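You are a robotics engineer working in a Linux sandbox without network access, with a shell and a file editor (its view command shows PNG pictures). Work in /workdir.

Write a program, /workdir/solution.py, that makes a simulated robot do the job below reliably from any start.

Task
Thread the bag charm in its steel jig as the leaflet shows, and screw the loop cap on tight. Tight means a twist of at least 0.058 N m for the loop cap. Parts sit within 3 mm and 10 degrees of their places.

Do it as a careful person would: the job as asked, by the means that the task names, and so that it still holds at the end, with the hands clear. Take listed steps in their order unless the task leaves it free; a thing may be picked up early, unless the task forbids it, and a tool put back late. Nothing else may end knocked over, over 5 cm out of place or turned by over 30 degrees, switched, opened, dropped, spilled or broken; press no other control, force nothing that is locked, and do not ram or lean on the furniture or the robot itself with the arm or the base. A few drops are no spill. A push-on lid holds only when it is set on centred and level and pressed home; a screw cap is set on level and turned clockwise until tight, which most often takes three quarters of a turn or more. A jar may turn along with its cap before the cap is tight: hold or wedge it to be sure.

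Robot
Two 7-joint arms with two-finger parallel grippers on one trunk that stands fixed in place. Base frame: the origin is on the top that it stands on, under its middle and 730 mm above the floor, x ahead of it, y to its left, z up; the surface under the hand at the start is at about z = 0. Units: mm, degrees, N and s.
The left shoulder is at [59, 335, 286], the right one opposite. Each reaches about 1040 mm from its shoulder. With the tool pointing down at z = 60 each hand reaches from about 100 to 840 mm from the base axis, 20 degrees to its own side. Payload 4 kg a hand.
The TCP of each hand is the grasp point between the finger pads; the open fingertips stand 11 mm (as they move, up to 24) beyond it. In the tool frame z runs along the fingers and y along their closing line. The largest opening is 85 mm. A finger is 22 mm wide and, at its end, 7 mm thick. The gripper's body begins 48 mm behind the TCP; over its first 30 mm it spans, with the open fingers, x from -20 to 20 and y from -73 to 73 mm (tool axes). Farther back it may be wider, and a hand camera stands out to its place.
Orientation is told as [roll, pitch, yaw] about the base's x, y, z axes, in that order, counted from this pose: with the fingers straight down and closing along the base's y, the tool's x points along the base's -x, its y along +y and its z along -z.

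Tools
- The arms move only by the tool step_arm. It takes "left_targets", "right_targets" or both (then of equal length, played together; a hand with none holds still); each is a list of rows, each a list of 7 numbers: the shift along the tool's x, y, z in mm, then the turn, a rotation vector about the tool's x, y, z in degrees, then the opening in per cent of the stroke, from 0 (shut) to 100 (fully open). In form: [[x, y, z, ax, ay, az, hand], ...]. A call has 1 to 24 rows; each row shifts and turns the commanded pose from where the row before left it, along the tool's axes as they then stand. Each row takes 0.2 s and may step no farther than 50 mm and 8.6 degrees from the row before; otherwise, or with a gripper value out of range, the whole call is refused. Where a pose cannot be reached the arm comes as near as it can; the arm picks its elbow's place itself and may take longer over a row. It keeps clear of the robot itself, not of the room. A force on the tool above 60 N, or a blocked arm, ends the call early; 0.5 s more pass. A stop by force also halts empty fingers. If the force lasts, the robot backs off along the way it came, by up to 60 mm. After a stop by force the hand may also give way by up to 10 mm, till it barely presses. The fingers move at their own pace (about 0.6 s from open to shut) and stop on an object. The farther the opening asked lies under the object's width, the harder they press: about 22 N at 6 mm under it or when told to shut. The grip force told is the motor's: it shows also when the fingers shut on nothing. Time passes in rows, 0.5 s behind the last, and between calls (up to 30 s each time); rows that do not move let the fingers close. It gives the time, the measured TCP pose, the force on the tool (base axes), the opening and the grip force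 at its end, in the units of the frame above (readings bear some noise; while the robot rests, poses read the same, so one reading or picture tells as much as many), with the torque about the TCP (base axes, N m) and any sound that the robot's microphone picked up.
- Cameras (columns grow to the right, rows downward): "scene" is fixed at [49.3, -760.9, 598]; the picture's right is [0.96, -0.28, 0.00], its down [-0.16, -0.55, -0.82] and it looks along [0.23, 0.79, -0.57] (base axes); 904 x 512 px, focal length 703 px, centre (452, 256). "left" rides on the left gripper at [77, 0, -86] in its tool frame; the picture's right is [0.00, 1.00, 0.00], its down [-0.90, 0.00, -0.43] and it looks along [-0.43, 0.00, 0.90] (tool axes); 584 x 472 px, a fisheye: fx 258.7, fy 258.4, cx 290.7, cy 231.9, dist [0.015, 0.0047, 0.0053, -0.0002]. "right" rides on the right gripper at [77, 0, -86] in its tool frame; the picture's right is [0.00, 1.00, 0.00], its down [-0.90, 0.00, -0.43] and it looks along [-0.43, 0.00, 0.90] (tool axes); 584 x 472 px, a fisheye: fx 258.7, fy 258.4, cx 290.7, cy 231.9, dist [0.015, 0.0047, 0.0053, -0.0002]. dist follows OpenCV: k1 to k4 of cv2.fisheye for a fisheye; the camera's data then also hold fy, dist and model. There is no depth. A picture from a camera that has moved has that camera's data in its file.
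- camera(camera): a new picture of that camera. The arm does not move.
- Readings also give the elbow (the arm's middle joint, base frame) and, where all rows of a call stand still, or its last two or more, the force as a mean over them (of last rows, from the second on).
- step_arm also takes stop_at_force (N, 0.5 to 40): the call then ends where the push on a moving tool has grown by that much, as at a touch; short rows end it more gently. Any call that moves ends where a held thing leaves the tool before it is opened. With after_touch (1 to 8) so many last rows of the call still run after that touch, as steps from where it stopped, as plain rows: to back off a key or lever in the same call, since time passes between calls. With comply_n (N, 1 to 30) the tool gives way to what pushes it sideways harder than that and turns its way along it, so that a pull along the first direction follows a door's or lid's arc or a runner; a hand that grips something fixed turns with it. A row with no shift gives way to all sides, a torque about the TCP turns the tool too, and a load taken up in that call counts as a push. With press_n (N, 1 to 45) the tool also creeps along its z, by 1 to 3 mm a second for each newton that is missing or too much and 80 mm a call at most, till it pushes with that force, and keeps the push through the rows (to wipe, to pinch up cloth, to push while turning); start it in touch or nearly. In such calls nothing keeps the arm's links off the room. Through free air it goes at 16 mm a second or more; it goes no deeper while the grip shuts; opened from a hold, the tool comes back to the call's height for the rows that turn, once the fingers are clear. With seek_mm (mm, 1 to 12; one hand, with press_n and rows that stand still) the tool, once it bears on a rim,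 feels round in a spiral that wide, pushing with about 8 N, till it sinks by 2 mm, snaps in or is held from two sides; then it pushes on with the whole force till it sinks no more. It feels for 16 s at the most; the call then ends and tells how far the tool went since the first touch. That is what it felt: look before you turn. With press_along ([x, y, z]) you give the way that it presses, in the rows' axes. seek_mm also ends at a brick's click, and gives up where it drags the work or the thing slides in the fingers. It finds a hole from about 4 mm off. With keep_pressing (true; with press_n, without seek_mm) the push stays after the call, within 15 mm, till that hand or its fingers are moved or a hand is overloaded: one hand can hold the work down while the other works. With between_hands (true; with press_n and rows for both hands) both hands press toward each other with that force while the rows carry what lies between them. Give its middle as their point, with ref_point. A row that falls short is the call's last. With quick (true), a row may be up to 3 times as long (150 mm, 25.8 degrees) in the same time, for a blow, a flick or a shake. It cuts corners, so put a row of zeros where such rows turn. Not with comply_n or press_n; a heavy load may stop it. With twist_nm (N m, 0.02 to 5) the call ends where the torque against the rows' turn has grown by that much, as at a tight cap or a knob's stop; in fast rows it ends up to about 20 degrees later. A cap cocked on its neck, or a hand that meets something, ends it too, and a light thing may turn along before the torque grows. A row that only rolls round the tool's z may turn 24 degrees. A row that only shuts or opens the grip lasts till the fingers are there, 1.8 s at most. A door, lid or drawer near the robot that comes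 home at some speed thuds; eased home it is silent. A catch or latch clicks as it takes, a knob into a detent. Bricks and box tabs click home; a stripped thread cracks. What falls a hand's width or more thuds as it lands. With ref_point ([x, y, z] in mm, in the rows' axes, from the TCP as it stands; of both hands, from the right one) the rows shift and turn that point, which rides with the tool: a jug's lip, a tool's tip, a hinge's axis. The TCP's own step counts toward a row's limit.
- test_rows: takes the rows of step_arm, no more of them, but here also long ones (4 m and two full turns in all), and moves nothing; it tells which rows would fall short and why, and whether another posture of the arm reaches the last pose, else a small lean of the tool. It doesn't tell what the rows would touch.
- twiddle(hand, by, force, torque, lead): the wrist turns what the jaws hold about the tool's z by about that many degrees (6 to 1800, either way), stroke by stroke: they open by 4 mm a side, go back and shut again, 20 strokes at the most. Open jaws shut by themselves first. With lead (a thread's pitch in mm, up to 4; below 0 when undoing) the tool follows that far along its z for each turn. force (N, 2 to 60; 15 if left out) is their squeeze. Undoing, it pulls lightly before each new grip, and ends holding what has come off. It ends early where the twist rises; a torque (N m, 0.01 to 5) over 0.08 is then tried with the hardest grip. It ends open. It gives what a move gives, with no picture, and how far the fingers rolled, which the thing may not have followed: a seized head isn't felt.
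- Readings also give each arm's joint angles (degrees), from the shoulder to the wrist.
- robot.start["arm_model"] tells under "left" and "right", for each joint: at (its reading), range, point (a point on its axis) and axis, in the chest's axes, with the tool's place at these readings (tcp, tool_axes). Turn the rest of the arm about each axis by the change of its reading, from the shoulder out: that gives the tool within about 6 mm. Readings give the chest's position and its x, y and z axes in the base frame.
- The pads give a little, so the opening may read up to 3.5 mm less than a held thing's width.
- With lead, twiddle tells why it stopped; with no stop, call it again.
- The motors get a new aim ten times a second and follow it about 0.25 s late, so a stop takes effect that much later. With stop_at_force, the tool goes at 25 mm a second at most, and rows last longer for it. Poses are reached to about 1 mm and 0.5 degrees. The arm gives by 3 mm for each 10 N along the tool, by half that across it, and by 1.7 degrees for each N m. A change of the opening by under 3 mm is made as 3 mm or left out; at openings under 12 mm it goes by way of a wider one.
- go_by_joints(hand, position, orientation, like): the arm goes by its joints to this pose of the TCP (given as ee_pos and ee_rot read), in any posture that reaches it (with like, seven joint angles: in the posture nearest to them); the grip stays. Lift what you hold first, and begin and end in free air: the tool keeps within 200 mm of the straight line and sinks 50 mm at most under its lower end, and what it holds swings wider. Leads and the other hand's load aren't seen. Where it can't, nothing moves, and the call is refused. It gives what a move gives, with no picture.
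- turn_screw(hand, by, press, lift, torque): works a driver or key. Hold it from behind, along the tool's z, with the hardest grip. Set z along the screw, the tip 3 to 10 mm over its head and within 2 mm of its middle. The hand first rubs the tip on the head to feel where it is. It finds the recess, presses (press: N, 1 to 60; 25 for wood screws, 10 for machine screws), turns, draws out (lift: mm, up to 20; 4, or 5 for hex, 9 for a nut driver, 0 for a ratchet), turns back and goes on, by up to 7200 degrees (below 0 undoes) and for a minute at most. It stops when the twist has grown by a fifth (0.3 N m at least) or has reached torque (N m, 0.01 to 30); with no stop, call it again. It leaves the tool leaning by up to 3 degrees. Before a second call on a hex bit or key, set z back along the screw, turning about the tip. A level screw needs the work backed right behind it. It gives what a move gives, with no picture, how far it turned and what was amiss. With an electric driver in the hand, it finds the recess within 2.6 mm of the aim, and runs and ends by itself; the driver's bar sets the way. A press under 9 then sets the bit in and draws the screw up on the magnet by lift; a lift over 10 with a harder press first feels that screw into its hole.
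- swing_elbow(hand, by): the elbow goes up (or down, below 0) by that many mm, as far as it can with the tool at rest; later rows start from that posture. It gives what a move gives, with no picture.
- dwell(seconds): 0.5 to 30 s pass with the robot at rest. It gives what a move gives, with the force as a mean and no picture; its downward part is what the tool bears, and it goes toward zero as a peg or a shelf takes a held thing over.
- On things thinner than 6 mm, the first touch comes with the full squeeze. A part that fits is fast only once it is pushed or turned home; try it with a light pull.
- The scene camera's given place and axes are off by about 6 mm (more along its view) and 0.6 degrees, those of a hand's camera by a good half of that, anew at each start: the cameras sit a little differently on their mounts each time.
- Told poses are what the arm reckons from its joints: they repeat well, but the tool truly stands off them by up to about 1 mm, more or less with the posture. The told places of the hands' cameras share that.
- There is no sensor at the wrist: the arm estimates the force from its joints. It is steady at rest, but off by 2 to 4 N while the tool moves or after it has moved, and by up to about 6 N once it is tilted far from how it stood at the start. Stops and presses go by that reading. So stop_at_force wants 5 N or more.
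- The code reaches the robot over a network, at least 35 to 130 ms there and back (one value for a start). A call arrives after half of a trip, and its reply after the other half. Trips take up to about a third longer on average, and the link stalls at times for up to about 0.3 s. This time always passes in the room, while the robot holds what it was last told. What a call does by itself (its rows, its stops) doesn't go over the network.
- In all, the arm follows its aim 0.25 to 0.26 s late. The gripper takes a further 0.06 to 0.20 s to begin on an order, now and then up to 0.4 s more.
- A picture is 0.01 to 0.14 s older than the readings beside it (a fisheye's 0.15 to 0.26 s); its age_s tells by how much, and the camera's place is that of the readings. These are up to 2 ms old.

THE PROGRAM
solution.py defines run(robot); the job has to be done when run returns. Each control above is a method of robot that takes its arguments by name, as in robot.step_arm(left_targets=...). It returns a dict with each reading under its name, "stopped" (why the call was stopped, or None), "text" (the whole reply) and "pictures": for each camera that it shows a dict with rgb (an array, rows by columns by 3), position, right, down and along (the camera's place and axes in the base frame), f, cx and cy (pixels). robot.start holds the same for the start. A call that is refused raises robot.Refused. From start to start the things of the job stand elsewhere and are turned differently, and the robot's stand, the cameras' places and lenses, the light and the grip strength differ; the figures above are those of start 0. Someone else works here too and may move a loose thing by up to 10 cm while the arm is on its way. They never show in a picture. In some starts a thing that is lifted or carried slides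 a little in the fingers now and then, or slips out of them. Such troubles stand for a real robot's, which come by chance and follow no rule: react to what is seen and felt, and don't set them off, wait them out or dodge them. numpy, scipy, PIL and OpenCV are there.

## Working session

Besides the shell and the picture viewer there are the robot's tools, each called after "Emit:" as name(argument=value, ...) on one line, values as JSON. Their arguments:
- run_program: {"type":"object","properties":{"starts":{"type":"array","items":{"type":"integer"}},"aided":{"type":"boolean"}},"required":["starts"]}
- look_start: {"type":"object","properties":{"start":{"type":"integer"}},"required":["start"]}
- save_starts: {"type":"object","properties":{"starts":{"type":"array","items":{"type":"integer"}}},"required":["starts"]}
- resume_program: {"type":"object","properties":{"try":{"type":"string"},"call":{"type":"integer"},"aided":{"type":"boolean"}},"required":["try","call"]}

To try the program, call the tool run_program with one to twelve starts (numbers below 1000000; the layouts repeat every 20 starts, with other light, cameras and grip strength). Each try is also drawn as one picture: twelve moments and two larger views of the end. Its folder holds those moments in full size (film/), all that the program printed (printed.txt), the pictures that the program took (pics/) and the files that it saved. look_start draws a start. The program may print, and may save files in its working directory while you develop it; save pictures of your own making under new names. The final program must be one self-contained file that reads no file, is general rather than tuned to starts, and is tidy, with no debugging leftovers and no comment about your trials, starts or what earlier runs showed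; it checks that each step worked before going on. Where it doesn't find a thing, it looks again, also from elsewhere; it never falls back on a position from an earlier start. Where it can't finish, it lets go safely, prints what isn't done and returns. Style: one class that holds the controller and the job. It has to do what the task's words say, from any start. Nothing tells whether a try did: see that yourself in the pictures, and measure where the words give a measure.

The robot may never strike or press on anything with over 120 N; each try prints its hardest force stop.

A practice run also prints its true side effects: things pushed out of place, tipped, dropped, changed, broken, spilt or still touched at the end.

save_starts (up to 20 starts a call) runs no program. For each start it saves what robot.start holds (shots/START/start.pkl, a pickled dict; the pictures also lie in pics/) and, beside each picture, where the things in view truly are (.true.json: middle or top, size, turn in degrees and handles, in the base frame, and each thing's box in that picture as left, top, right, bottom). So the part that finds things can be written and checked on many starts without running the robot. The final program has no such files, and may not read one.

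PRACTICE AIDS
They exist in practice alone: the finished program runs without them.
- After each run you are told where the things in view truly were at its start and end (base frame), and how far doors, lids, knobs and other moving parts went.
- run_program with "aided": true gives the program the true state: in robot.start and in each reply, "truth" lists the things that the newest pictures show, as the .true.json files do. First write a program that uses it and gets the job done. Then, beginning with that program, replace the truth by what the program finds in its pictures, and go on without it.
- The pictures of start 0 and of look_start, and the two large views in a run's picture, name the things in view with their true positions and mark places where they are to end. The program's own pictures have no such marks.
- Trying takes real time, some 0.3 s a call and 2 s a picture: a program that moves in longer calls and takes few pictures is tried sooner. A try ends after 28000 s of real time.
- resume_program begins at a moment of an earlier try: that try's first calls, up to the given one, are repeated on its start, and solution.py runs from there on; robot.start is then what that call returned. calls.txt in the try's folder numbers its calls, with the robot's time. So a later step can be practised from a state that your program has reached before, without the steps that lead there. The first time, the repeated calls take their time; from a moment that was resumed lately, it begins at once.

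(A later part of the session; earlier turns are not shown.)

```bash
cd /workdir && wc -l src/*.py && cat src/00_head.py src/40_job.py
```

```text
    94 src/00_head.py
   306 src/10_motion.py
   119 src/20_sight.py
   188 src/21_fit.py
   177 src/22_find.py
   182 src/30_plan.py
   456 src/40_job.py
     4 src/50_run.py
   148 src/aided.py
     1 src/am.py
   143 src/dev.py
     9 src/dev_init.py
    15 src/drop.py
    16 src/hold.py
  1858 total
"""Threads the bag charm in its jig and screws the loop cap on. Units: mm, degrees, N."""
from collections import namedtuple
from contextlib import suppress
from functools import partial
from itertools import product
from types import SimpleNamespace as Record

import cv2
import numpy as np
from scipy import ndimage
from scipy.sparse.csgraph import dijkstra
from scipy.spatial.distance import cdist
from scipy.spatial.transform import Rotation

HANDS = ("right", "left")
SIDE = {"left": 1.0, "right": -1.0}
X, Y, Z = np.eye(3)
DOWN = np.diag([-1.0, 1.0, -1.0])

# The gripper, in its tool frame.
STROKE, PAD_END, PAD_HALF, PALM = 85.0, 24.0, 11.0, -48.0
LENS = np.array([77.0, 0.0, -86.0])

# The work board and what is fitted to it, in the board's frame.
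BOARD = np.array([110.0, 190.0, 9.0])
JIG_AT, HOLDER_AT = np.array([-20.0, 0.0, 0.0]), np.array([72.0, 125.0, 0.0])
PINS = [(x, y) for x in (-62.0, 0.0) for y in (-155.0, -95.0, 95.0, 155.0)] + [(72.0, -125.0)]
PLATE_TOP, JIG_TOP, SLOT_FLOOR = 19.0, 37.0, 21.0
BAR_LENGTH, COLLAR_TOP = 127.0, 36.0
CAP_GRIP, LOOP_GRIP, PITCH, TIGHT = 168.0, 179.0, 0.7, 0.058
CELL = 2.0
LOOP_YAW = 90.0 + 65.0
DETOUR, SHAKY = 9.0, 200.0
EMPTY = np.zeros((0, 4))

# Hues as log(red / green), log(green / blue) against the table's.
HUES = {"wood": (0.18, 0.25), "aluminium": (-0.02, -0.07), "copper": (0.43, 0.32), "brass": (0.14, 0.49),
        "pink": (0.41, -0.24), "teal": (-1.06, -0.1), "purple": (0.35, -0.8)}

# The parts in the leaflet's order. A part's frame has z along the bar; its bulk lies that far up from its middle.
BAR, CAP = "charm bar", "loop cap"
Part = namedtuple("Part", "shape colour width height bulk contrast reversible letter", defaults=[0.0, 1.0, False, None])
PARTS = {
    BAR: Part("bar", "brass", 3.2, BAR_LENGTH, bulk=-48.0, contrast=0.7),
    "wooden bead": Part("ball", "wood", 18.0, 16.0, reversible=True),
    "aluminium cube": Part("cube", "aluminium", 14.0, 14.0, letter="Y"),
    "copper cube": Part("cube", "copper", 14.0, 14.0, reversible=True, letter="O"),
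    "brass cube": Part("cube", "brass", 14.0, 14.0, letter="J"),
    "pink bead": Part("disc", "pink", 20.0, 10.0, reversible=True),
    "teal bead": Part("ball", "teal", 17.0, 15.0, reversible=True),
    CAP: Part("cap", "brass", 14.0, 14.0, bulk=3.0),
}
LOOK_ALIKES = {BAR: ["brass cube", CAP], "aluminium cube": ["pink bead"], "brass cube": [CAP], CAP: ["brass cube"]}
LETTERS = {
    "Y": [[(0, -3.7), (0, -2), (0, -0.3), (1.25, 1.6), (2.5, 3.5)], [(0, -0.3), (-1.25, 1.6), (-2.5, 3.5)]],
    "O": [[(2.9 * np.cos(angle), 3.3 * np.sin(angle)) for angle in np.linspace(0, 2 * np.pi, 11)]],
    "J": [[(-0.6, 3.1), (1.5, 3.1), (1.5, 0.5), (1.5, -2.1), (0.7, -3.2), (-1.1, -3.2), (-2.2, -1.9)]],
}


class Failed(Exception):
    """A step that did not work."""


class OutOfReach(Failed):
    """A pose that an arm cannot take, or has no clear way to."""


class Lost(Exception):
    """A thing that cannot be found."""


def unit(v):
    v = np.asarray(v, float)
    return v / (np.linalg.norm(v, axis=-1, keepdims=True) + 1e-12)


def turn(axis, angle):
    """Rotation matrices about an axis, for one angle or many."""
    return Rotation.from_rotvec(np.multiply.outer(angle, axis), degrees=True).as_matrix()


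def heading(v):
    return np.degrees(np.arctan2(v[..., 1], v[..., 0]))


def frame(z, near_x):
    """Axes (as columns) with the given z, and x as near as can be to near_x."""
    z = unit(z)
    y = unit(np.cross(z, near_x))
    return np.stack([np.cross(y, z), y, np.broadcast_to(z, y.shape)], -1)


class CharmJob:

    # ------------------------------------------------------------------ the job

    def __init__(self, robot):
        self.robot, self.state = robot, robot.start
        self.random = np.random.default_rng(0)
        self.read_arms()
        self.aim = {hand: self.pose(hand) for hand in HANDS}
        self.opening = dict.fromkeys(HANDS, STROKE)
        self.load = dict.fromkeys(HANDS, EMPTY)
        self.lens = dict.fromkeys(HANDS, np.zeros(6))
        self.trail = dict.fromkeys(HANDS, ())
        self.equations, self.table_hue, self.last_seen, self.done = {}, {}, {}, []
        self.board = self.jig = self.bar = self.leaflet = self.map = None

    def survey(self):
        """Finds the board, the leaflet and the jig, fits both cameras and maps the loose parts."""
        for hand in HANDS:
            self.park(hand)
        views = [self.snap(hand) for hand in HANDS]
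        self.board = next(filter(None, map(self.find_board, views)), None)
        for hand in HANDS:
            if not self.board:
                views += self.look(hand, 290 * X, Z, 480)
                self.board = self.find_board(views[-1])
        if not self.board:
            raise Lost("the work board is nowhere to be seen")
        self.find_leaflet(views)
        self.bar = self.bar_in_holder()
        views += self.look_around()
        own = {hand: [view for view in views if view.hand == hand] for hand in HANDS}
        for hand in HANDS:
            self.calibrate(hand, own[hand])
        x, y, yaw = np.mean([self.lens[hand][6:9] for hand in HANDS], 0)
        self.board = Record(pos=np.array([x, y, 0]), axes=turn(Z, yaw))
        self.find_jig(views[2:], Record(pos=self.on_board(JIG_AT), axes=self.board.axes))
        self.lay_out_map()
        for hand in HANDS:
            self.learn_table(hand, own[hand])
        for view in views:
            self.remember(view)

    def bar_in_holder(self):
        return Record(pos=self.on_board(HOLDER_AT + BOARD[2] * Z), axes=self.board.axes)

    def bar_in_jig(self):
        return Record(pos=self.jig.pos + SLOT_FLOOR * Z, axes=self.jig.axes)

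    def sight_bar(self, hand, pos, axes):
        """Pictures from both sides of a tool pose, with the fingers out of the way; the tool ends at that pose."""
        views, (aside, back) = [], np.transpose(list(product((65, 45, 25, 0), (0, 25, 50))))
        back = np.outer(back, self.backward(axes))
        for side in (1, -1):
            self.travel(hand, *self.easiest(hand, pos + back + side * np.outer(aside, axes[:, 1]), [axes] * len(back),
                                            -(aside + np.linalg.norm(back, axis=1)) / 10))
            views.append(self.snap(hand))
        self.travel(hand, pos, axes)
        return views

    def fit_bar(self, views, foot):
        return self.refit("rod", views, Record(pos=foot, axes=self.jig.axes), [0.1 * X, 0.1 * Y], [0.6 * X, 0.8 * Y])

    def fit_jig(self, views):
        found = self.refit("jig", views, self.jig, [0.7 * X, 0.7 * Y], [Z])
        if found.mark > 1.1:
            self.jig = found

    def keep_hold(self, hand):
        if self.gap(hand) < 1.5:
            raise Failed("the part has slipped from the fingers")

    def peck(self, hand, name, held, place, sinks):
        """Lowers a held part until it meets its mate, which should be when its middle is at the place. Gives how far
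        the tool was off its aim, or None if the part has sunk in by one of the given depths. The camera cannot tell
        how far along its line of sight a part sits in the fingers, but the height of a miss does."""
        axes = self.aim[hand][1]
        pos = place - axes @ held.pos
        self.slide(hand, np.array([*pos[:2], min(self.aim[hand][0][2], pos[2] + 11)]), step=5)
        self.slide(hand, pos - 11 * Z, step=1, stop_at_force=6)
        self.keep_hold(hand)
        off = self.pose(hand)[0] - pos
        if sinks and sinks[0] < -off[2] < sinks[1]:
            return None
        sight = axes @ unit(LENS - self.bulk(name, held)) if abs(off[2]) > 2 else Z
        early = off[2] if off[2] > -8 else 0.0
        held.pos = held.pos - early * np.array([*sight[:2] / max(sight[2], 0.7), 1]) @ axes
        self.slide(hand, pos + (5 + max(early, 0)) * Z, step=5)
        return off * (1, 1, 0)

    def feel_in(self, hand, name, held, place, tries):
        """Tries a held part on its mate at the likeliest spots round a place. Tells whether it has sunk in."""
        play, sinks = {BAR: (0.8, (7, 20)), CAP: (1.3, (3, 8))}.get(name, (1.3, (7, 20)))
        level = frame(Z, np.cross(self.aim[hand][1][:, 1], Z))
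        offsets = play / 3 * np.stack(np.meshgrid(*[np.arange(-12, 13)] * 2, 0), -1)[:, :, 0]
        chance, lag = (1 + (((offsets @ level)[..., :2] / (1.2, 0.9)) ** 2).sum(-1)) ** -2, 0
        for _ in range(tries):
            aim = offsets.reshape(-1, 3)[ndimage.gaussian_filter(chance, 1.7, mode="constant").argmax()] - lag
            off = self.peck(hand, name, held, place + aim, sinks)
            if off is None:
                return True
            chance *= 1 - 0.95 * np.exp(-(np.linalg.norm(offsets - aim - off, axis=-1) / play) ** 4)
            lag = (lag + off) / 2
        return False

    def take_up(self, hand, name, held, height):
        """Lifts the part that the fingers have shut on."""
        self.load[hand] = np.array([(*held.pos + held.axes @ point, 12) for point in self.spine(name)])
        self.shift(hand, height * Z, step=8)
        self.keep_hold(hand)

    def draw_bar(self):
        """Takes the bar from its holder by the tip. Gives the hand and the bar's pose in the tool."""
        foot, grip = self.bar_in_holder().pos, (BAR_LENGTH - 6) * Z
        places = [base + grip + lift * Z for base in (foot, self.jig.pos + SLOT_FLOOR * Z) for lift in (0, 50)]
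        hand, axes = min(product(HANDS, self.board.axes @ turn(Z, np.array([90.0, -90.0])) @ DOWN),
                         key=lambda way: self.rate_poses(way[0], places, [way[1]] * 4, 30, with_bar=False).sum())
        self.park(self.other(hand))
        self.set_grip(hand, 40)
        self.bar = bar = self.fit_bar(self.sight_bar(hand, places[1], axes), foot)
        if bar.mark > 0.7 and self.slide(hand, foot + bar.axes @ grip * (0, 1, 1), stop_at_force=8):
            self.set_grip(hand, 0)
        if not 1.5 < self.gap(hand) < 6:
            self.bar = None
            raise Failed("it does not stand in its holder")
        plumb = frame(bar.axes[:, 2] * (0, 1, 1), self.board.axes[:, 0])
        held = Record(pos=(bar.pos + BAR_LENGTH / 2 * plumb[:, 2] - self.pose(hand)[0]) @ axes * (1, 0, 1),
                      axes=axes.T @ plumb)
        self.take_up(hand, BAR, held, 45)
        self.bar = None
        return hand, held

    def nudge(self, name, thing, stroke):
        hand = stroke.hand
        self.set_grip(hand, 3)
        self.travel(hand, stroke.pos + 30 * Z, stroke.axes)
        self.shift(hand, -12 * Z)
        self.slide(hand, stroke.pos, step=3, stop_at_force=8)
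        if np.linalg.norm(self.pose(hand)[0] - stroke.pos) < 2.5:
            self.shift(hand, stroke.way, step=2, stop_at_force=9)
        self.shift(hand, 40 * Z)
        self.forget(self.bulk(name, thing))
        self.note_place(hand, name, self.bulk(name, thing) + 0.7 * stroke.way)

    def note_place(self, hand, name, place):
        """Enters a part that has just been moved in the map."""
        self.last_seen[name] = place
        self.forget(place)
        for view in self.look(hand, place, Z, 180):
            self.remember(view)

    def pick(self, name, thing, grasp):
        """Takes up a loose part and gives its pose in the tool; with a shaky grasp, only drags it into the open."""
        hand, axes = grasp.hand, grasp.axes
        self.set_grip(hand, grasp.gap)
        self.travel(hand, grasp.pos - 30 * axes[:, 2], axes)
        view = self.snap(hand)
        seen = self.refit(name, [view], thing, [0.5 * X, 0.5 * Y], [1.5 * Z], behind_fingers=False)
        if seen.mark < 0.75 * PARTS[name].contrast or np.linalg.norm(seen.pos - thing.pos) > 3:
            self.remember(view)
            raise Failed("it no longer lies where it was seen")
        goal = seen.pos - axes @ grasp.seat
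        self.slide(hand, goal - 20 * axes[:, 2])
        self.slide(hand, goal, step=3, stop_at_force=8)
        if np.linalg.norm(self.pose(hand)[0] - goal) > 2.5:
            raise Failed("something is in the way of the fingers")
        self.set_grip(hand, 0)
        if grasp.cost > SHAKY:
            way = -40 * axes[:, 2] * (1, 1, 0)
            self.shift(hand, way + Z, step=3)
            self.let_go(hand)
            self.note_place(hand, name, self.bulk(name, seen) + way)
            return None
        if not -3.5 < self.gap(hand) - grasp.width < 2:
            raise Failed("the fingers have not closed on it squarely")
        pos, axes = self.pose(hand)
        held = Record(pos=(seen.pos - pos) @ axes * (1, 0, 1), axes=grasp.axes.T @ thing.axes)
        self.take_up(hand, name, held, 25)
        self.forget(self.bulk(name, seen))
        return held

    def fit_held(self, name, views, held):
        """Corrects how a part sits in the fingers, as far as pictures from that hand tell."""
        pos, axes = views[0].tool
        views = [Record(**{**vars(views[0]), "tones": view.tones}) for view in views]
        across = axes @ unit(np.cross(Y, LENS - self.bulk(name, held)))
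        shape = PARTS[name].shape
        turns = 4 * axes.T if shape == "ball" else [{"bar": 1.0, "cap": 0.3}.get(shape, 2.5) * axes[:, 1]]
        guess = Record(pos=pos + axes @ held.pos, axes=axes @ held.axes)
        found = self.refit(name, views, guess, [1.3 * across], turns, behind_fingers=name == BAR)
        if (found.mark < 1.1 * PARTS[name].contrast or np.linalg.norm(found.pos - guess.pos) > 6.5
                or found.axes[:, 2] @ guess.axes[:, 2] < np.cos(np.radians(15))):
            raise Failed("it has shifted in the fingers")
        held.pos, held.axes = (found.pos - pos) @ axes, axes.T @ found.axes

    def set_down(self, hand, name, held):
        for pos, axes in self.plan_set_down(hand, name, held):
            with suppress(OutOfReach):
                self.travel(hand, pos + 25 * Z, axes)
                break
        else:
            raise Failed("there is no place to lay it down")
        self.keep_hold(hand)
        self.slide(hand, pos, step=3, stop_at_force=6)
        self.let_go(hand)
        self.note_place(hand, name, pos + axes @ self.bulk(name, held))

    def let_go(self, hand):
        """Opens the fingers and draws them back."""
        self.set_grip(hand, min(self.gap(hand) + 14, STROKE))
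        self.load[hand] = EMPTY
        self.shift(hand, -35 * self.aim[hand][1][:, 2])

    def find_mate(self, name, views):
        """The jig's slot for the bar, the bar's tip for any other part."""
        self.fit_jig(views)
        if name == BAR:
            return self.jig.pos + JIG_TOP * Z
        bar = self.fit_bar(views, self.jig.pos + SLOT_FLOOR * Z)
        if bar.mark < 0.6:
            raise Failed("the bar's tip is not to be seen")
        return bar.pos + BAR_LENGTH * bar.axes[:, 2]

    def insert(self, hand, name, held):
        """Sets a held part on the bar's tip, or the bar in the slot, looking anew after a few misses."""
        part, axes = PARTS[name], self.best_delivery(hand, name, held)[1]
        high = self.jig.pos + ((JIG_TOP if name == BAR else SLOT_FLOOR + BAR_LENGTH) + part.height / 2 + 25) * Z
        for tries in (1, 4, 12):
            views = self.sight_bar(hand, high - axes @ held.pos, axes)
            self.keep_hold(hand)
            mate = self.find_mate(name, views)
            self.fit_held(name, views, held)
            hole = axes @ held.axes[:, 2]
            slant = np.degrees(np.cross(hole * np.sign(hole[2]), Z))
            if np.linalg.norm(slant) > {"ball": 6, "bar": 1.5}.get(part.shape, 10):
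                axes = turn(slant, 1.0) @ axes
                self.slide(hand, high - axes @ held.pos, axes)
            place = mate + part.height / 2 * (axes @ held.axes[:, 2] if name == BAR else Z)
            if name == CAP and tries == 1:
                # The cap sinks in so little that the height of a sure miss has to be felt first.
                self.peck(hand, name, held, place + 4.5 * unit(axes[:, 1] * (1, 1, 0)), None)
            elif self.feel_in(hand, name, held, place, tries):
                return
            self.shift(hand, 20 * Z)
        raise Failed("it does not go in")

    def deliver(self, hand, name, held):
        """Takes a held part down to its seat, as far as the hand can follow, and lets it go."""
        try:
            self.insert(hand, name, held)
        except Failed:
            self.keep_hold(hand)
            self.set_down(hand, name, held)
            raise
        part, (pos, axes) = PARTS[name], self.aim[hand]
        upright, height = -axes[2, 2], (pos + axes @ held.pos)[2]
        place = self.seat_on_bar(name) + (1 + 7 * np.hypot(*axes[:2, 2])) * Z
        if name != BAR:
            place[2] = max(place[2], SLOT_FLOOR + BAR_LENGTH - (held.pos[2] - PALM - 3) / upright)
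        place[2] = height if name == CAP else min(place[2], height)
        for _ in range(3):
            if self.slide(hand, place - axes @ held.pos, step=4, stop_at_force=8):
                break
        self.set_grip(hand, max(part.width + 14, 28))
        self.load[hand] = EMPTY
        self.slide(hand, np.array([*self.aim[hand][0][:2], SLOT_FLOOR + BAR_LENGTH + 38 + 20 * upright]))

    def seated(self, hand, name):
        """Whether a part is seen at its seat, from one side or another."""
        guess = Record(pos=self.seat_on_bar(name) + 3 * (name == CAP) * Z, axes=self.jig.axes)
        turns = {BAR: [X, Y], CAP: [40 * Z]}.get(name, [5 * Z])
        for aside in (0.5, 1.5, -0.5):
            views = self.look(hand, guess.pos, unit((-0.6, aside * SIDE[hand], 1)), 200)
            if views:
                found = self.refit(name, views, guess, [0.8 * X, 0.8 * Y, 0.3 * Z], turns, behind_fingers=False)
                if self.shows(name, views, found) and np.linalg.norm(found.pos - guess.pos) < guess.pos[2] / 22:
                    return True
        return False

    def fetch(self, name, mishaps):
        """Takes up a loose part and gives the hand and the part's pose in the tool, or pushes it out of a tight spot."""
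        thing, hand = self.locate(name)
        grasp = self.plan_pick(name, thing, [hand], mishaps)
        if grasp.cost > 3 or mishaps:
            self.park(hand)
            grasp = self.plan_pick(name, thing, HANDS, mishaps)
        if grasp.cost > SHAKY or mishaps > 2 and self.random.random() < 0.4:
            stroke = self.plan_nudge(name, thing)
            if np.isfinite(stroke.cost):
                self.nudge(name, thing, stroke)
                return None, None
        if np.isinf(grasp.cost):
            raise Failed("there is no room for the fingers")
        return grasp.hand, self.pick(name, thing, grasp)

    def advance(self, name, mishaps):
        """Takes a part a step on: out of a tight spot, onto another side, or to its seat."""
        hand, held = self.draw_bar() if name == BAR and self.bar else self.fetch(name, mishaps)
        if not held:
            return
        if self.best_delivery(hand, name, held)[0] > self.detour(name, held):
            self.set_down(hand, name, held)
            return
        try:
            self.deliver(hand, name, held)
        except Failed:
            if np.linalg.norm((self.pose(hand)[0] - self.jig.pos)[:2]) > 35:
                self.bar = self.bar or self.bar_in_holder()
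                raise
            self.let_go(hand)
        self.bar = self.bar_in_jig()
        if not self.seated(hand, name):
            self.bar = None if name == BAR else self.bar
            raise Failed("it is not in its place")
        self.done.append(name)

    def thread(self, name):
        """Puts the next part in its place, trying anew after each mishap."""
        mishaps = 0
        for _ in range(16):
            try:
                self.advance(name, mishaps)
            except Failed as mishap:
                print(f"{name}: {mishap}")
                mishaps += 1
                self.clear_hands()
                self.renew_map()
            if name in self.done:
                return
        raise Failed(f"the {name} could not be threaded")

    def clear_hands(self):
        for hand in HANDS:
            if self.pose(hand)[0][2] < 200:
                self.let_go(hand)
            self.load[hand] = EMPTY

    def hold_jig(self, hand):
        """Presses the jig's plate straight down with shut fingers, from the hand's own side."""
        axes = np.array([turn(Z, swing * SIDE[hand]) @ turn(Y, lean) @ turn(Z, roll) @ DOWN
                         for swing in range(30, 130, 10) for lean, roll in ((62.0, 0.0), (50.0, 90.0), (50.0, 270.0))])
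        pos = self.jig.pos + self.jig.axes @ (15, 27 * SIDE[hand], PLATE_TOP + 9) - PAD_END * axes[:, :, 2]
        cost = self.rate_poses(hand, pos - 5 * Z, axes, 0, fingers=False) + 2 * abs(axes[:, 2, 1])
        self.set_grip(hand, 3)
        self.travel(hand, *self.easiest(hand, pos + 18 * Z, axes, cost))
        self.shift(hand, -8 * Z, step=2)
        free = self.feel(hand)[:3]
        self.shift(hand, -18 * Z, step=1, stop_at_force=6)
        for _ in range(8):
            excess = self.feel(hand)[:3] - free - 15 * Z
            if np.linalg.norm(excess * (1, 1, 0.5)) < 1.5:
                break
            self.shift(hand, 0.3 * excess, step=1)
        if excess[2] < -8:
            raise Failed("the fingers have not met the jig")

    def over_cap(self, hand, loop_yaw, swing):
        """Takes the open fingers to both sides of the cap, from where the wrist can turn clockwise by the swing."""
        above = [self.jig.pos + (CAP_GRIP + 40) * Z] * 2
        axes = self.jig.axes @ turn(Z, loop_yaw + np.array([0, 180.0])) @ DOWN
        midway = self.postures(hand, above, axes)[0][:, 6] + SIDE[hand] * swing / 2
        self.set_grip(hand, 40)
        pos, axes = self.easiest(hand, above, axes, abs(midway) / 10)
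        self.travel(hand, pos, axes)
        return axes

    def see_cap(self, views):
        """The yaw of the cap's loop against the jig, and how far the cap leans off the jig's middle."""
        guess = Record(pos=self.jig.pos + (SLOT_FLOOR + BAR_LENGTH - 0.5) * Z, axes=self.jig.axes)
        cap = self.refit(CAP, views, guess, [2 * X, 2 * Y, 0.3 * Z], [40 * Z], count=5000, behind_fingers=False)
        if cap.mark < 0.7:
            raise Failed("the cap is not on the bar")
        return heading(cap.axes[:, 0] @ self.jig.axes), (cap.pos - self.jig.pos) * (1, 1, 0)

    def spin_cap(self, hand):
        """Runs the cap down its thread by its body, until it resists or no longer follows the fingers."""
        axes, grip, last = self.over_cap(hand, 90, 135), self.jig.pos + CAP_GRIP * Z, None
        self.slide(hand, grip, step=4, stop_at_force=8)
        for stroke in range(20):
            self.state = self.robot.twiddle(hand=hand, by=135, lead=PITCH, torque=0.07)
            resists = "twist" in (self.state["stopped"] or "")
            self.hop(hand, grip, axes, self.postures(hand, grip, axes)[0][0])
            yaw = self.see_cap([self.snap(hand)])[0] if resists or stroke >= 10 else None
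            if None not in (yaw, last) and abs((yaw - last + 90) % 180 - 90) < 15 or resists and stroke >= 10:
                self.shift(hand, 40 * Z)
                return
            last = yaw
        raise Failed("the cap does not take its thread")

    def twist_cap(self, hand):
        """Gives the cap its last twist by the loop, if it can be in line with the tag, while the jig is held."""
        yaw = self.see_cap(self.sight_bar(hand, *self.aim[hand]))[0]
        self.park(hand)
        self.hold_jig(self.other(hand))
        axes = self.over_cap(hand, yaw, 90)
        self.fit_jig([self.snap(hand)])
        loop = self.jig.pos + LOOP_GRIP * Z
        self.slide(hand, loop, step=4, stop_at_force=8)
        self.set_grip(hand, 0)
        if not 2 < self.gap(hand) < 9:
            raise Failed("the fingers have missed the cap's loop")
        slack, thickness = self.feel(hand)[5], self.gap(hand)
        in_line = (yaw - 88) % 180
        for angle in np.arange(in_line if 38 < in_line < 80 else 45, 100, 9):
            self.slide(hand, loop, turn(Z, -angle) @ axes)
            if self.feel(hand)[5] - slack > TIGHT or self.gap(hand) > thickness + 0.35:
                break
        else:
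            raise Failed("the cap does not get tight")
        self.slide(hand, loop, turn(Z, 4 - angle) @ axes)
        self.let_go(hand)
        self.shift(self.other(hand), 20 * Z)

    def tighten_cap(self, hand):
        for _ in range(3):
            try:
                self.park(self.other(hand))
                self.spin_cap(hand)
                self.twist_cap(hand)
                return
            except Failed as mishap:
                print(f"{CAP}: {mishap}")
                self.clear_hands()
        raise Failed("the cap could not be tightened")

    def straighten_bar(self, hand):
        """The tag has play in its slot: sets the bar upright by shutting the fingers round the cap."""
        self.park(hand)
        self.park(self.other(hand))
        self.over_cap(hand, 90, 0)
        for _ in range(4):
            views = self.sight_bar(hand, *self.aim[hand])
            self.fit_jig(views)
            lean = self.see_cap(views)[1]
            if np.linalg.norm(lean) < 1.8:
                return
            self.over_cap(hand, 90 * (abs(lean[0]) > abs(lean[1])), 0)
            self.slide(hand, self.jig.pos + CAP_GRIP * Z - 0.15 * np.clip(lean, -5, 5), step=4, stop_at_force=8)
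            self.set_grip(hand, PARTS[CAP].width + 1)
            self.let_go(hand)

    def work(self):
        try:
            self.survey()
            for name in PARTS:
                self.thread(name)
            hand = "left" if self.jig.pos[1] > 0 else "right"
            self.tighten_cap(hand)
            with suppress(Failed):
                self.straighten_bar(hand)
            print("The charm is threaded and its cap is tight.")
        except (Failed, Lost, self.robot.Refused) as problem:
            print(f"Not done: {problem}. In place: {', '.join(self.done) or 'nothing'}.")
            self.clear_hands()
        for hand in sorted(HANDS, key=lambda hand: -self.pose(hand)[0][2]):
            with suppress(Failed):
                self.park(hand)
```

```bash
cd /workdir && cat src/10_motion.py src/20_sight.py
```

```text
    # ------------------------------------------------------------------ arm model

    def read_arms(self):
        """Takes the shoulders, link lengths and joint ranges from the robot's own model."""
        self.arm = {}
        for hand in HANDS:
            model = self.robot.start["arm_model"][hand]
            point = np.array(model["point"] + [model["tcp"]]) + self.state["chest position"]
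            shoulder = np.array([*point[0, :2], point[1, 2]])
            lengths = np.linalg.norm(np.diff([shoulder, *point[3::2]], axis=0), axis=1)
            self.arm[hand] = Record(shoulder=shoulder, lengths=lengths, range=np.array(model["range"]))

    def postures(self, hand, pos, axes):
        """Elbow-up joint angles for many tool poses, and how far each is from a limit or a singularity."""
        arm, side = self.arm[hand], SIDE[hand]
        upper, fore, tool = arm.lengths
        pos, axes = np.reshape(pos, (-1, 3)), np.reshape(axes, (-1, 3, 3))
        reach = pos - tool * axes[:, :, 2] - arm.shoulder
        span, out = np.linalg.norm(reach, axis=1), np.hypot(reach[:, 0], reach[:, 1])
        swing = np.degrees(np.arctan2(reach[:, 1], reach[:, 0]))
        elbow = np.arccos(np.clip((span ** 2 - upper ** 2 - fore ** 2) / (2 * upper * fore), -1, 1))
        lean = np.arctan2(out, reach[:, 2]) - np.arctan2(fore * np.sin(elbow), upper + fore * np.cos(elbow))
        lean, elbow = np.degrees(lean), np.degrees(elbow)
        rest = np.swapaxes(turn(Z, swing) @ turn(Y, lean + elbow), 1, 2) @ axes * [-1, -1, 1]
        flip = np.where(rest[:, 0, 2] < -0.8 * np.hypot(rest[:, 0, 2], rest[:, 1, 2]), -1, 1)
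        wrist = np.degrees([np.arctan2(flip * rest[:, 1, 2], flip * rest[:, 0, 2]),
                            flip * np.arccos(np.clip(rest[:, 2, 2], -1, 1)),
                            np.arctan2(flip * rest[:, 2, 1], -flip * rest[:, 2, 0])])
        joints = np.stack([-side * swing, lean, 0 * lean, elbow, side * wrist[0], wrist[1], side * wrist[2]], 1)
        room = np.minimum(joints - arm.range[:, 0], arm.range[:, 1] - joints)
        ease = np.min([room[:, 1:6].min(1), room[:, 6] / 2, abs(wrist[1]) - 6, elbow - 20, (out - 90) / 3,
                       (135 - abs(swing)) / 2], axis=0)
        return joints, ease

    def chain(self, hand, joints):
        """Elbow, wrist, tool place and tool axes for many postures."""
        arm, side = self.arm[hand], SIDE[hand]
        q = (np.reshape(joints, (-1, 7)) * [-side, 1, side, 1, side, 1, side]).T
        upper = turn(Z, q[0]) @ turn(Y, q[1]) @ turn(Z, q[2])
        fore = upper @ turn(Y, q[3]) @ turn(Z, q[4])
        axes = fore @ turn(Y, q[5]) @ turn(Z, q[6]) * [-1, -1, 1]
        elbow = arm.shoulder + arm.lengths[0] * upper[:, :, 2]
        wrist = elbow + arm.lengths[1] * fore[:, :, 2]
        return elbow, wrist, wrist + arm.lengths[2] * axes[:, :, 2], axes

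    @staticmethod
    def finger_end(gap):
        """How far the fingertips stand beyond the TCP at an opening."""
        return PAD_END - 57.0 + np.sqrt(57.0 ** 2 - (gap / 2 - 6.2) ** 2)

    def finger_balls(self, gap):
        """The two fingers as balls (x, y, z, radius) in the tool frame."""
        end, half = self.finger_end(gap), gap / 2
        balls = [(x, half + y, end - z, 0) for x in (-11, -5.5, 0, 5.5, 11) for y in (0, 7) for z in (0, 7, 14)]
        balls += [(x, half + 8, end - z, 8) for x in (-4, 4) for z in (18, 30)]
        return np.concatenate([balls, np.multiply(balls, [1, -1, 1, 1])])

    @staticmethod
    def hand_balls(gap):
        """The knuckles, body, cameras and wrist as balls in the tool frame."""
        half = gap / 2
        paired = [(0, half + 18, -26, 20), (0, half + 22, -45, 20), (0, 45, -62, 24), (0, 18, -72, 24),
                  (68, 24, -158, 27)]
        middle = [(0, 0, z, 41) for z in range(-105, -290, -25)]
        middle += [(85, 0, -103, 26), (55, 0, -125, 15), (-45, 0, -110, 28)]
        return np.concatenate([paired, np.multiply(paired, [1, -1, 1, 1]), middle])

    def tool_balls(self, gap):
        return np.concatenate([self.hand_balls(gap), self.finger_balls(gap)[::3]])

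    @staticmethod
    def carried(balls, pos, axes):
        """Tool-frame balls in the base frame, for many tool poses."""
        centres = np.reshape(pos, (-1, 1, 3)) + balls[:, :3] @ np.swapaxes(np.reshape(axes, (-1, 3, 3)), 1, 2)
        return np.concatenate([centres, np.broadcast_to(balls[:, 3:], (*centres.shape[:2], 1))], 2)

    def arm_balls(self, hand, joints, tool):
        """The arm's links and the given tool balls in the base frame, for many postures."""
        elbow, wrist, pos, axes = self.chain(hand, joints)
        shoulder = self.arm[hand].shoulder
        links = [(shoulder + t * (elbow - shoulder), r) for t, r in ((0.5, 55), (0.75, 62), (1, 76))]
        links += [(elbow + t * (wrist - elbow), r) for t, r in ((0.25, 62), (0.5, 50), (0.75, 48), (1, 60))]
        links = np.stack([np.column_stack([c, np.full(len(c), r)]) for c, r in links], 1)
        return np.concatenate([links, self.carried(tool, pos, axes)], 1)

    # ------------------------------------------------------------------ keeping clear

    def on_board(self, place):
        return self.board.pos + self.board.axes @ place

    def filled(self):
        """How far up from its foot the bar is covered."""
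        return COLLAR_TOP + sum(PARTS[name].height for name in self.done if name != BAR)

    def fixtures(self):
        """The robot's stand, the walls and the leaflet as boxes (origin, axes, low corner, high corner)."""
        boxes = [(np.zeros(3), np.eye(3), low, high) for low, high in (
            ((-125, -24, 0), (52, 24, 118)), ((-125, -24, 82), (74, 24, 118)), ((-38, -38, 0), (38, 38, 75)),
            ((-24, -52, 0), (24, 52, 50)))]
        boxes.append((110 * Z, turn(Y, -13.0), (-24, -20, 0), (18, 20, 900)))
        boxes.append((110 * Z, turn(Y, -13.0), (-90, -90, 740), (90, 90, 950)))
        if self.board:
            boxes += [(self.board.pos, self.board.axes, low, high) for low, high in (
                ((-2000, 515, 0), (2000, 900, 2000)), ((-2000, -1200, 0), (2000, -640, 2000)),
                ((385, -2000, 0), (900, 2000, 2000)))]
        if self.leaflet:
            boxes.append((self.leaflet.pos, self.leaflet.axes, (0, -270, 0), (150, 270, 305)))
        return boxes

    def obstacles(self, with_bar):
        """All boxes that the arms keep off."""
        boxes = self.fixtures() + [(np.zeros(3), np.eye(3), (-2000, -2000, -500), (2000, 2000, 0))]
        if self.board:
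            local = [(-BOARD, BOARD), (HOLDER_AT - (10, 19, 0), HOLDER_AT + (10, 19, 23))]
            local += [((x - 2, y - 2, 0), (x + 2, y + 2, 17)) for x, y in PINS]
            boxes += [(self.board.pos, self.board.axes, low, high) for low, high in local]
        if self.jig:
            boxes += [(self.jig.pos, self.jig.axes, (-x, -y, 0), (x, y, z))
                      for x, y, z in ((30, 40, PLATE_TOP), (10, 20, JIG_TOP))]
        if self.bar and with_bar:
            boxes += [(self.bar.pos, self.bar.axes, (-r, -r, 0), (r, r, z))
                      for r, z in ((9, self.filled() + 15 * (CAP in self.done)), (3, BAR_LENGTH))]
        return boxes

    @staticmethod
    def distances(points, boxes):
        """How far each point is from each box; negative inside it."""
        origins, axes, low, high = (np.float32(column) for column in zip(*boxes))
        middles = np.einsum("bi,bij->jb", origins, axes) + (low + high).T / 2
        out = abs(np.float32(points) @ axes.T - middles[:, None]) - (high - low).T[:, None] / 2
        return np.sqrt(np.square(np.maximum(out, 0)).sum(0)) + np.minimum(out.max(0), 0)

    def clearance(self, hand, balls, with_bar=True):
        """For many sets of balls, the least distance of each set to every obstacle and to the other arm."""
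        centres, radii = balls[..., :3], balls[..., 3]
        boxes = self.distances(centres.reshape(-1, 3), self.obstacles(with_bar)).reshape(*radii.shape, -1)
        gaps = list((boxes - radii[..., None]).min(1).T)
        for arm in self.arm.values():
            offset = centres - arm.shoulder
            column = np.hypot(np.hypot(offset[..., 0], offset[..., 1]), np.maximum(offset[..., 2], 0)) - 50
            gaps.append((np.minimum(column, np.linalg.norm(offset, axis=2) - 76) - radii).min(1))
        other = self.other(hand)
        bulk = np.array([(0, 0, -25, 75), (25, 0, -125, 90), (0, 0, -230, 55)])
        if self.pose(other)[0][2] < 400:
            bulk = np.concatenate([self.hand_balls(self.gap(other)), [(0, 0, 6, 20 + self.gap(other) / 2)]])
        apart = [(np.linalg.norm(centres - ball[:3], axis=2) - ball[3] - radii).min(1)
                 for ball in self.arm_balls(other, self.joints(other), bulk)[0]]
        return np.stack(gaps + [np.min(apart, 0) - 15], 1)

    def rate_poses(self, hand, pos, axes, gap, with_bar=True, fingers=True):
        """A cost for each tool pose: infinite out of reach or too near something, zero when easy."""
        joints, ease = self.postures(hand, pos, axes)
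        cost = np.full(len(joints), np.inf)
        good = ease > 3
        if good.any():
            tool = self.tool_balls(gap) if fingers else self.hand_balls(gap)
            room = self.clearance(hand, self.arm_balls(hand, joints[good], tool), with_bar).min(1)
            squeeze = np.maximum(1 - ease[good] / 18, 0) ** 2 + np.maximum(1 - room / 30, 0) ** 2
            cost[good] = np.where(room > 4, 3 * squeeze, np.inf)
        return cost

    def room_at(self, hand, joints):
        """The clearances of an arm and its load, for many postures."""
        tool = np.concatenate([self.tool_balls(self.opening[hand]), self.load[hand]])
        return self.clearance(hand, self.arm_balls(hand, joints, tool))

    def way_is_clear(self, hand, start, end):
        """Whether the straight way between two postures keeps about as far off everything as its ends do."""
        room = self.room_at(hand, np.linspace(start, end, int(abs(end - start).max()) + 8))
        ends = np.minimum(room[0], room[-1])
        return bool((room >= np.minimum(np.minimum(0.6 * ends, ends - 1), 20)).all())

    # ------------------------------------------------------------------ moving

    @staticmethod
    def other(hand):
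        return HANDS[1 - HANDS.index(hand)]

    def joints(self, hand):
        return np.array(self.state[hand + "_joint angles"])

    def pose(self, hand):
        """The measured place and axes of a tool."""
        axes = Rotation.from_euler("xyz", self.state[hand + "_ee_rot"], degrees=True).as_matrix() @ DOWN
        return np.array(self.state[hand + "_ee_pos"]), axes

    def gap(self, hand):
        return self.state[hand + "_finger_gap"]

    @staticmethod
    def rest_pose(hand):
        return np.array([390.0, 325.0 * SIDE[hand], 510.0]), turn(Y, -10.0) @ turn(Z, 180.0) @ DOWN

    def hop(self, hand, pos, axes, joints, splits=3):
        """One straight move by the joints. Where the tool would bow out far, the robot takes a way of its own
        choosing: such a move, or one that it refuses, is made in halves."""
        way = np.linspace(self.joints(hand), joints, 9)
        _, _, places, turns = self.chain(hand, way)
        sag = min(places[0, 2], pos[2]) - places[:, 2].min()
        bow = np.linalg.norm(places - np.linspace(places[0], pos, 9), axis=1).max()
        if sag < 35 and bow < 170:
            angles = Rotation.from_matrix(axes @ DOWN).as_euler("xyz", degrees=True)
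            with suppress(self.robot.Refused):
                self.state = self.robot.go_by_joints(hand=hand, position=pos.tolist(), orientation=angles.tolist(),
                                                     like=joints.tolist())
                self.trail[hand] = [self.aim[hand], *self.trail[hand][:11]]
                self.aim[hand] = self.pose(hand) if self.state["stopped"] else (pos, axes)
                if self.state["stopped"]:
                    raise Failed(f"the {hand} arm was stopped on its way ({self.state['stopped']})")
                return
        if not splits:
            raise OutOfReach(f"the {hand} arm cannot get there")
        self.hop(hand, places[4], turns[4], way[4], splits - 1)
        self.hop(hand, pos, axes, joints, splits - 1)

    def waypoints(self, hand, here, goal):
        """Poses that a way may pass: the last ones taken, some over and round its ends, and a grid over the work."""
        stops = list(self.trail[hand])
        for pos, axes in (here, goal):
            level = frame(-Z, axes[:, 0])
            stops += [(pos - 50 * axes[:, 2], axes), (pos + (90, 0, 50), axes)]
            stops += zip(pos + self.random.normal((20, 0, 80), 50, (20, 3)),
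                         turn(self.random.normal(0, 15, (20, 3)), 1.0) @ axes)
            for height in (90, 150, 210, 270, 340):
                if height > pos[2]:
                    stops.append((np.array([*pos[:2], height]), axes))
                stops.append((np.array([*(pos - 150 * axes[:, 2])[:2], height]), level))
            for x, y, z in ((300, 0, 230), (400, 100, 300), (250, 100, 320), (330, 250, 340), (300, -100, 230),
                            (180, -60, 210), (200, -170, 130), (330, -180, 200)):
                stops.append((np.array([x, y * SIDE[hand], z], float), level))
        return stops

    def travel(self, hand, pos, axes):
        """Takes the tool to a pose in free air by the shortest clear chain of joint moves."""
        stops = [self.aim[hand], (pos, axes)] + self.waypoints(hand, self.aim[hand], (pos, axes))
        joints, ease = self.postures(hand, [p for p, _ in stops], [a for _, a in stops])
        joints[0], ease[0] = self.joints(hand), 1
        room = self.room_at(hand, joints).min(1)
        room[:2] = np.inf
        usable, toll = (ease > 0) & (room > 3), 12 + 3 * np.maximum(24 - room, 0)
        length = toll[:, None] + toll + np.linalg.norm((joints[:, None] - joints) * (1, 1, 1, 1, 0.5, 0.7, 0.3), axis=2)
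        length *= np.outer(usable, usable)
        clear = set()
        while True:
            after = dijkstra(length, indices=1, return_predecessors=True)[1]
            if after[0] < 0:
                raise OutOfReach(f"no clear way for the {hand} arm")
            route = [0]
            while route[-1] != 1:
                route.append(after[route[-1]])
            for leg in sorted(zip(route, route[1:]), key=min):
                if leg not in clear and not self.way_is_clear(hand, *joints[list(leg)]):
                    length[leg] = length[leg[::-1]] = 0
                    break
                clear.add(leg)
            else:
                break
        for stop in route[1:]:
            self.hop(hand, *stops[stop], joints[stop])

    def park(self, hand):
        pos, axes = self.rest_pose(hand)
        if np.linalg.norm(self.pose(hand)[0] - pos) > 5:
            self.travel(hand, pos, axes)

    def play(self, hand, rows, **options):
        opening = 100 * self.opening[hand] / STROKE
        self.state = self.robot.step_arm(**{hand + "_targets": [[*map(float, row), opening] for row in rows]},
                                         **options)

    def slide(self, hand, pos, axes=None, step=10.0, **options):
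        """Moves the tool in a straight line. Tells whether it went all the way."""
        start, start_axes = self.aim[hand]
        axes = start_axes if axes is None else axes
        shift = pos - start
        spin = Rotation.from_matrix(start_axes.T @ axes).as_rotvec(degrees=True)
        count = int(np.clip(np.ceil(max(np.linalg.norm(shift) / step, np.linalg.norm(spin) / 5)), 1, 24))
        self.play(hand, [[*shift @ start_axes @ turn(spin, i / count) / count, *spin / count]
                         for i in range(count)], **options)
        reached = self.pose(hand)
        if self.state["stopped"]:
            pos = start + unit(shift) * ((reached[0] - start) @ unit(shift))
        on_line = np.linalg.norm(reached[0] - pos) < 3 and abs(reached[1] - axes).max() < 0.03
        self.aim[hand] = (pos, axes) if on_line else reached
        return on_line and not self.state["stopped"]

    def shift(self, hand, by, **options):
        return self.slide(hand, self.aim[hand][0] + by, **options)

    def set_grip(self, hand, gap):
        self.opening[hand] = float(gap)
        self.play(hand, [np.zeros(6)])

    def feel(self, hand):
        """The mean force and torque on a tool at rest."""
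        self.state = self.robot.dwell(seconds=1.5)
        return np.array([*self.state[hand + "_ft_force"], *self.state[hand + "_ft_torque"]])

    def easiest(self, hand, pos, axes, cost=0.0):
        """Of many tool poses the one that costs least with the way to it."""
        pos, axes = np.array(pos), np.array(axes)
        effort = abs(self.postures(hand, pos, axes)[0] - self.joints(hand)).max(1) / 150
        cost = cost + effort + self.rate_poses(hand, pos, axes, self.opening[hand])
        if np.isinf(cost.min()):
            raise OutOfReach(f"the {hand} hand cannot get there")
        return pos[cost.argmin()], axes[cost.argmin()]

    # ------------------------------------------------------------------ cameras

    def snap(self, hand):
        """A picture by a hand's camera at rest, as lightness and two hues, with all that places it."""
        self.state = self.robot.dwell(seconds=0.5)
        picture = self.robot.camera(camera=hand)["pictures"][hand]
        rgb = cv2.GaussianBlur(np.asarray(picture["rgb"], np.float32), (0, 0), 0.6)
        tones = np.log(rgb + 6) @ np.float32([[1 / 3, 1, 0], [1 / 3, -1, 1], [1 / 3, 0, -1]])
        view = Record(hand=hand, tones=tones, eye=np.array(picture["position"]), tool=self.pose(hand),
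                      axes=np.stack([picture[key] for key in ("right", "down", "along")], 1), gap=self.gap(hand),
                      focal=np.array([picture["f"], picture["fy"]]), bend=np.array(picture["dist"]),
                      centre=np.array([picture["cx"], picture["cy"]]))
        view.clear = self.clear_pixels(view)
        return view

    def look(self, hand, target, toward, distance, camera_side=(0, 0, 0)):
        """A picture of a target from about the given direction, in a list that is empty if out of reach."""
        self.park(self.other(hand))
        aside, options = frame(toward, (0.6, 0.8, 0.01)), []
        for off, around in [(0, 0)] + [(off, around) for off in (12, 26) for around in range(0, 360, 60)]:
            sight = -aside @ turn(Z, around) @ turn(Y, off) @ Z
            rolled = frame(sight, (0.6, 0.8, 0.01)) @ turn(Z, np.arange(0, 360, 30.0))
            for slant in (-8.0, 8.0, 24.0):
                for farther in (1.0, 1.35):
                    for axes in rolled @ turn(Y, slant):
                        cost = off / 12 + 5 * farther + 3 * axes[2, 2] - 3 * axes[:, 0] @ camera_side
                        options.append((target - sight * distance * farther - axes @ LENS, axes, cost))
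        pos, axes, cost = map(np.array, zip(*options))
        any_opening = np.concatenate([self.tool_balls(gap) for gap in np.linspace(0, STROKE, 4)])
        cost[self.clearance(hand, self.carried(any_opening, pos, axes)).min(1) < 6] = np.inf
        try:
            self.travel(hand, *self.easiest(hand, pos, axes, cost))
        except OutOfReach:
            return []
        if self.opening[hand] < STROKE:
            self.set_grip(hand, STROKE)
        return [self.snap(hand)]

    def clear_pixels(self, view):
        """One where a picture shows the room, zero on the lens's rim and on the hand's own fingers."""
        clear = np.zeros(view.tones.shape[:2], np.float32)
        cv2.circle(clear, (clear.shape[1] // 2, clear.shape[0] // 2), clear.shape[1] // 2 - 8, 1, -1)
        half, end = view.gap / 2, self.finger_end(view.gap)
        sections = [(11.5, half - 0.5, half + 8, end), (11.5, half - 0.5, half + 8, end - 10),
                    (11.5, half - 0.5, half + 20, end - 14), (14, half - 0.5, half + 36, end - 38),
                    (20, half / 2 - 2, half + 45, end - 52), (20, 0, 85, PALM - 20), (45, 0, 85, PALM - 40)]
        blocks = list(zip(sections, sections[1:])) + [((24, 0, 45, PALM + 3), sections[-1])]
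        for side in (1, -1):
            for block in blocks:
                corners = np.array([(x, side * y, z) for w, *ys, z in block for x in (w, -w) for y in ys])
                pixels = self.project(view, view.tool[0] + corners @ view.tool[1].T)
                cv2.fillConvexPoly(clear, cv2.convexHull(np.int32(pixels.round())), 0)
        return clear

    def project(self, view, points, lens=None):
        """The pixels that show points of the base frame."""
        lens = self.lens[view.hand] if lens is None else lens
        local = (points - view.eye - view.axes @ lens[:3]) @ (view.axes @ turn(lens[3:6], 1.0))
        aside = np.sqrt(local[..., 0] ** 2 + local[..., 1] ** 2) + 1e-9
        angle = np.minimum(np.arctan2(aside, local[..., 2]), 1.6)
        spread = angle * np.polyval([*view.bend[::-1], 1], angle ** 2)
        return view.centre + view.focal * local[..., :2] * (spread / aside)[..., None]

    @staticmethod
    def sample(image, pixels):
        return cv2.remap(image, np.float32(pixels), None, cv2.INTER_LINEAR)

    def known_edges(self, view, board):
        """Short pieces of the board's and the fingers' outlines, each with the dark side on its left."""
        x, y, yaw, growth = board
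        axes, lines = turn(Z, yaw), []
        corners = (BOARD + (growth, growth, 0)) * [(1, -1, 1), (1, 1, 1), (-1, 1, 1), (-1, -1, 1)]
        eye = (view.eye - self.board.pos) @ self.board.axes
        for first, last in zip(corners, np.roll(corners, -1, 0)):
            outward = unit(np.cross(last - first, Z))
            if eye @ outward < BOARD @ abs(outward) + 10:
                lines.append(np.linspace(first, last, 50)[1:-1] @ axes.T + (x, y, 0))
        half, end = view.gap / 2, self.finger_end(view.gap)
        for first, last in (((11, half + 1, end - 3.8), (11, half + 6, end - 3.8)),
                            ((-7, half + 0.1, end), (4, half + 0.1, end)),
                            ((-11, half, end - 24), (-11, half, end - 6))):
            for side in (1, -1):
                lines.append(view.tool[0] + np.linspace(first, last, 4)[::side] * (1, side, 1) @ view.tool[1].T)
        return np.concatenate([np.stack([line[:-1], line[1:]], 1) for line in lines])

    def edge_equations(self, view, values, reach):
        """What the known edges in a picture say of the lens and the board, as normal equations."""
        def drawn(values):
            return self.project(view, self.known_edges(view, values[6:]), values)

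        ends = drawn(values)
        middles, normals = ends.mean(1), unit(ends[:, 1] - ends[:, 0])[:, ::-1] * (-1, 1)
        steps = np.arange(-reach, reach, 0.1)
        across = np.exp(self.sample(view.tones, middles[:, None] + steps[:, None] * normals[:, None])[..., 0])
        rise = ndimage.gaussian_filter1d(across, 6, order=1)
        offsets = steps[rise.argmax(1)]
        good = (rise.max(1) > 0.8) & (self.sample(view.clear, [middles + (reach + 3) * normals])[0] > 0.9)
        slopes = np.transpose([((drawn(values + step).mean(1) - middles) * normals).sum(1) * 100
                               for step in np.eye(10) / 100])
        on_finger = (np.arange(len(ends)) >= len(ends) - 18)[:, None]
        pose_error = np.hstack([slopes[:, :6] * ~on_finger * (0.4, 0.4, 0.4, 0.08, 0.08, 0.08),
                                slopes[:, :3] * on_finger * 0.25])
        noise = np.where(good, 0.1 + reach / 20 + offsets ** 2, 1e9)
        weighted = np.linalg.solve(np.diag(noise) + pose_error @ pose_error.T, slopes).T
        return weighted @ np.column_stack([slopes, offsets + slopes @ values])

    def calibrate(self, hand, views):
        """Finds how a hand's camera truly sits, and where the board is, from edges of known shape."""
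        guess = np.array([0] * 6 + [*self.board.pos[:2], heading(self.board.axes[:, 0]), -0.3])
        trust = np.array([4, 4, 8, 0.3, 0.3, 0.3, 15, 15, 3, 0.2]) ** -2.0
        self.lens[hand] = guess
        for reach in (22, 22, 14, 14, 8, 8, 5, 4, 3, 3):
            self.equations[hand] = np.column_stack([np.diag(trust), trust * guess])
            self.refine_lens(hand, views, reach)

    def refine_lens(self, hand, views, reach=4):
        self.equations[hand] += sum(self.edge_equations(view, self.lens[hand], reach) for view in views)
        self.lens[hand] = np.linalg.solve(self.equations[hand][:, :-1], self.equations[hand][:, -1])
```

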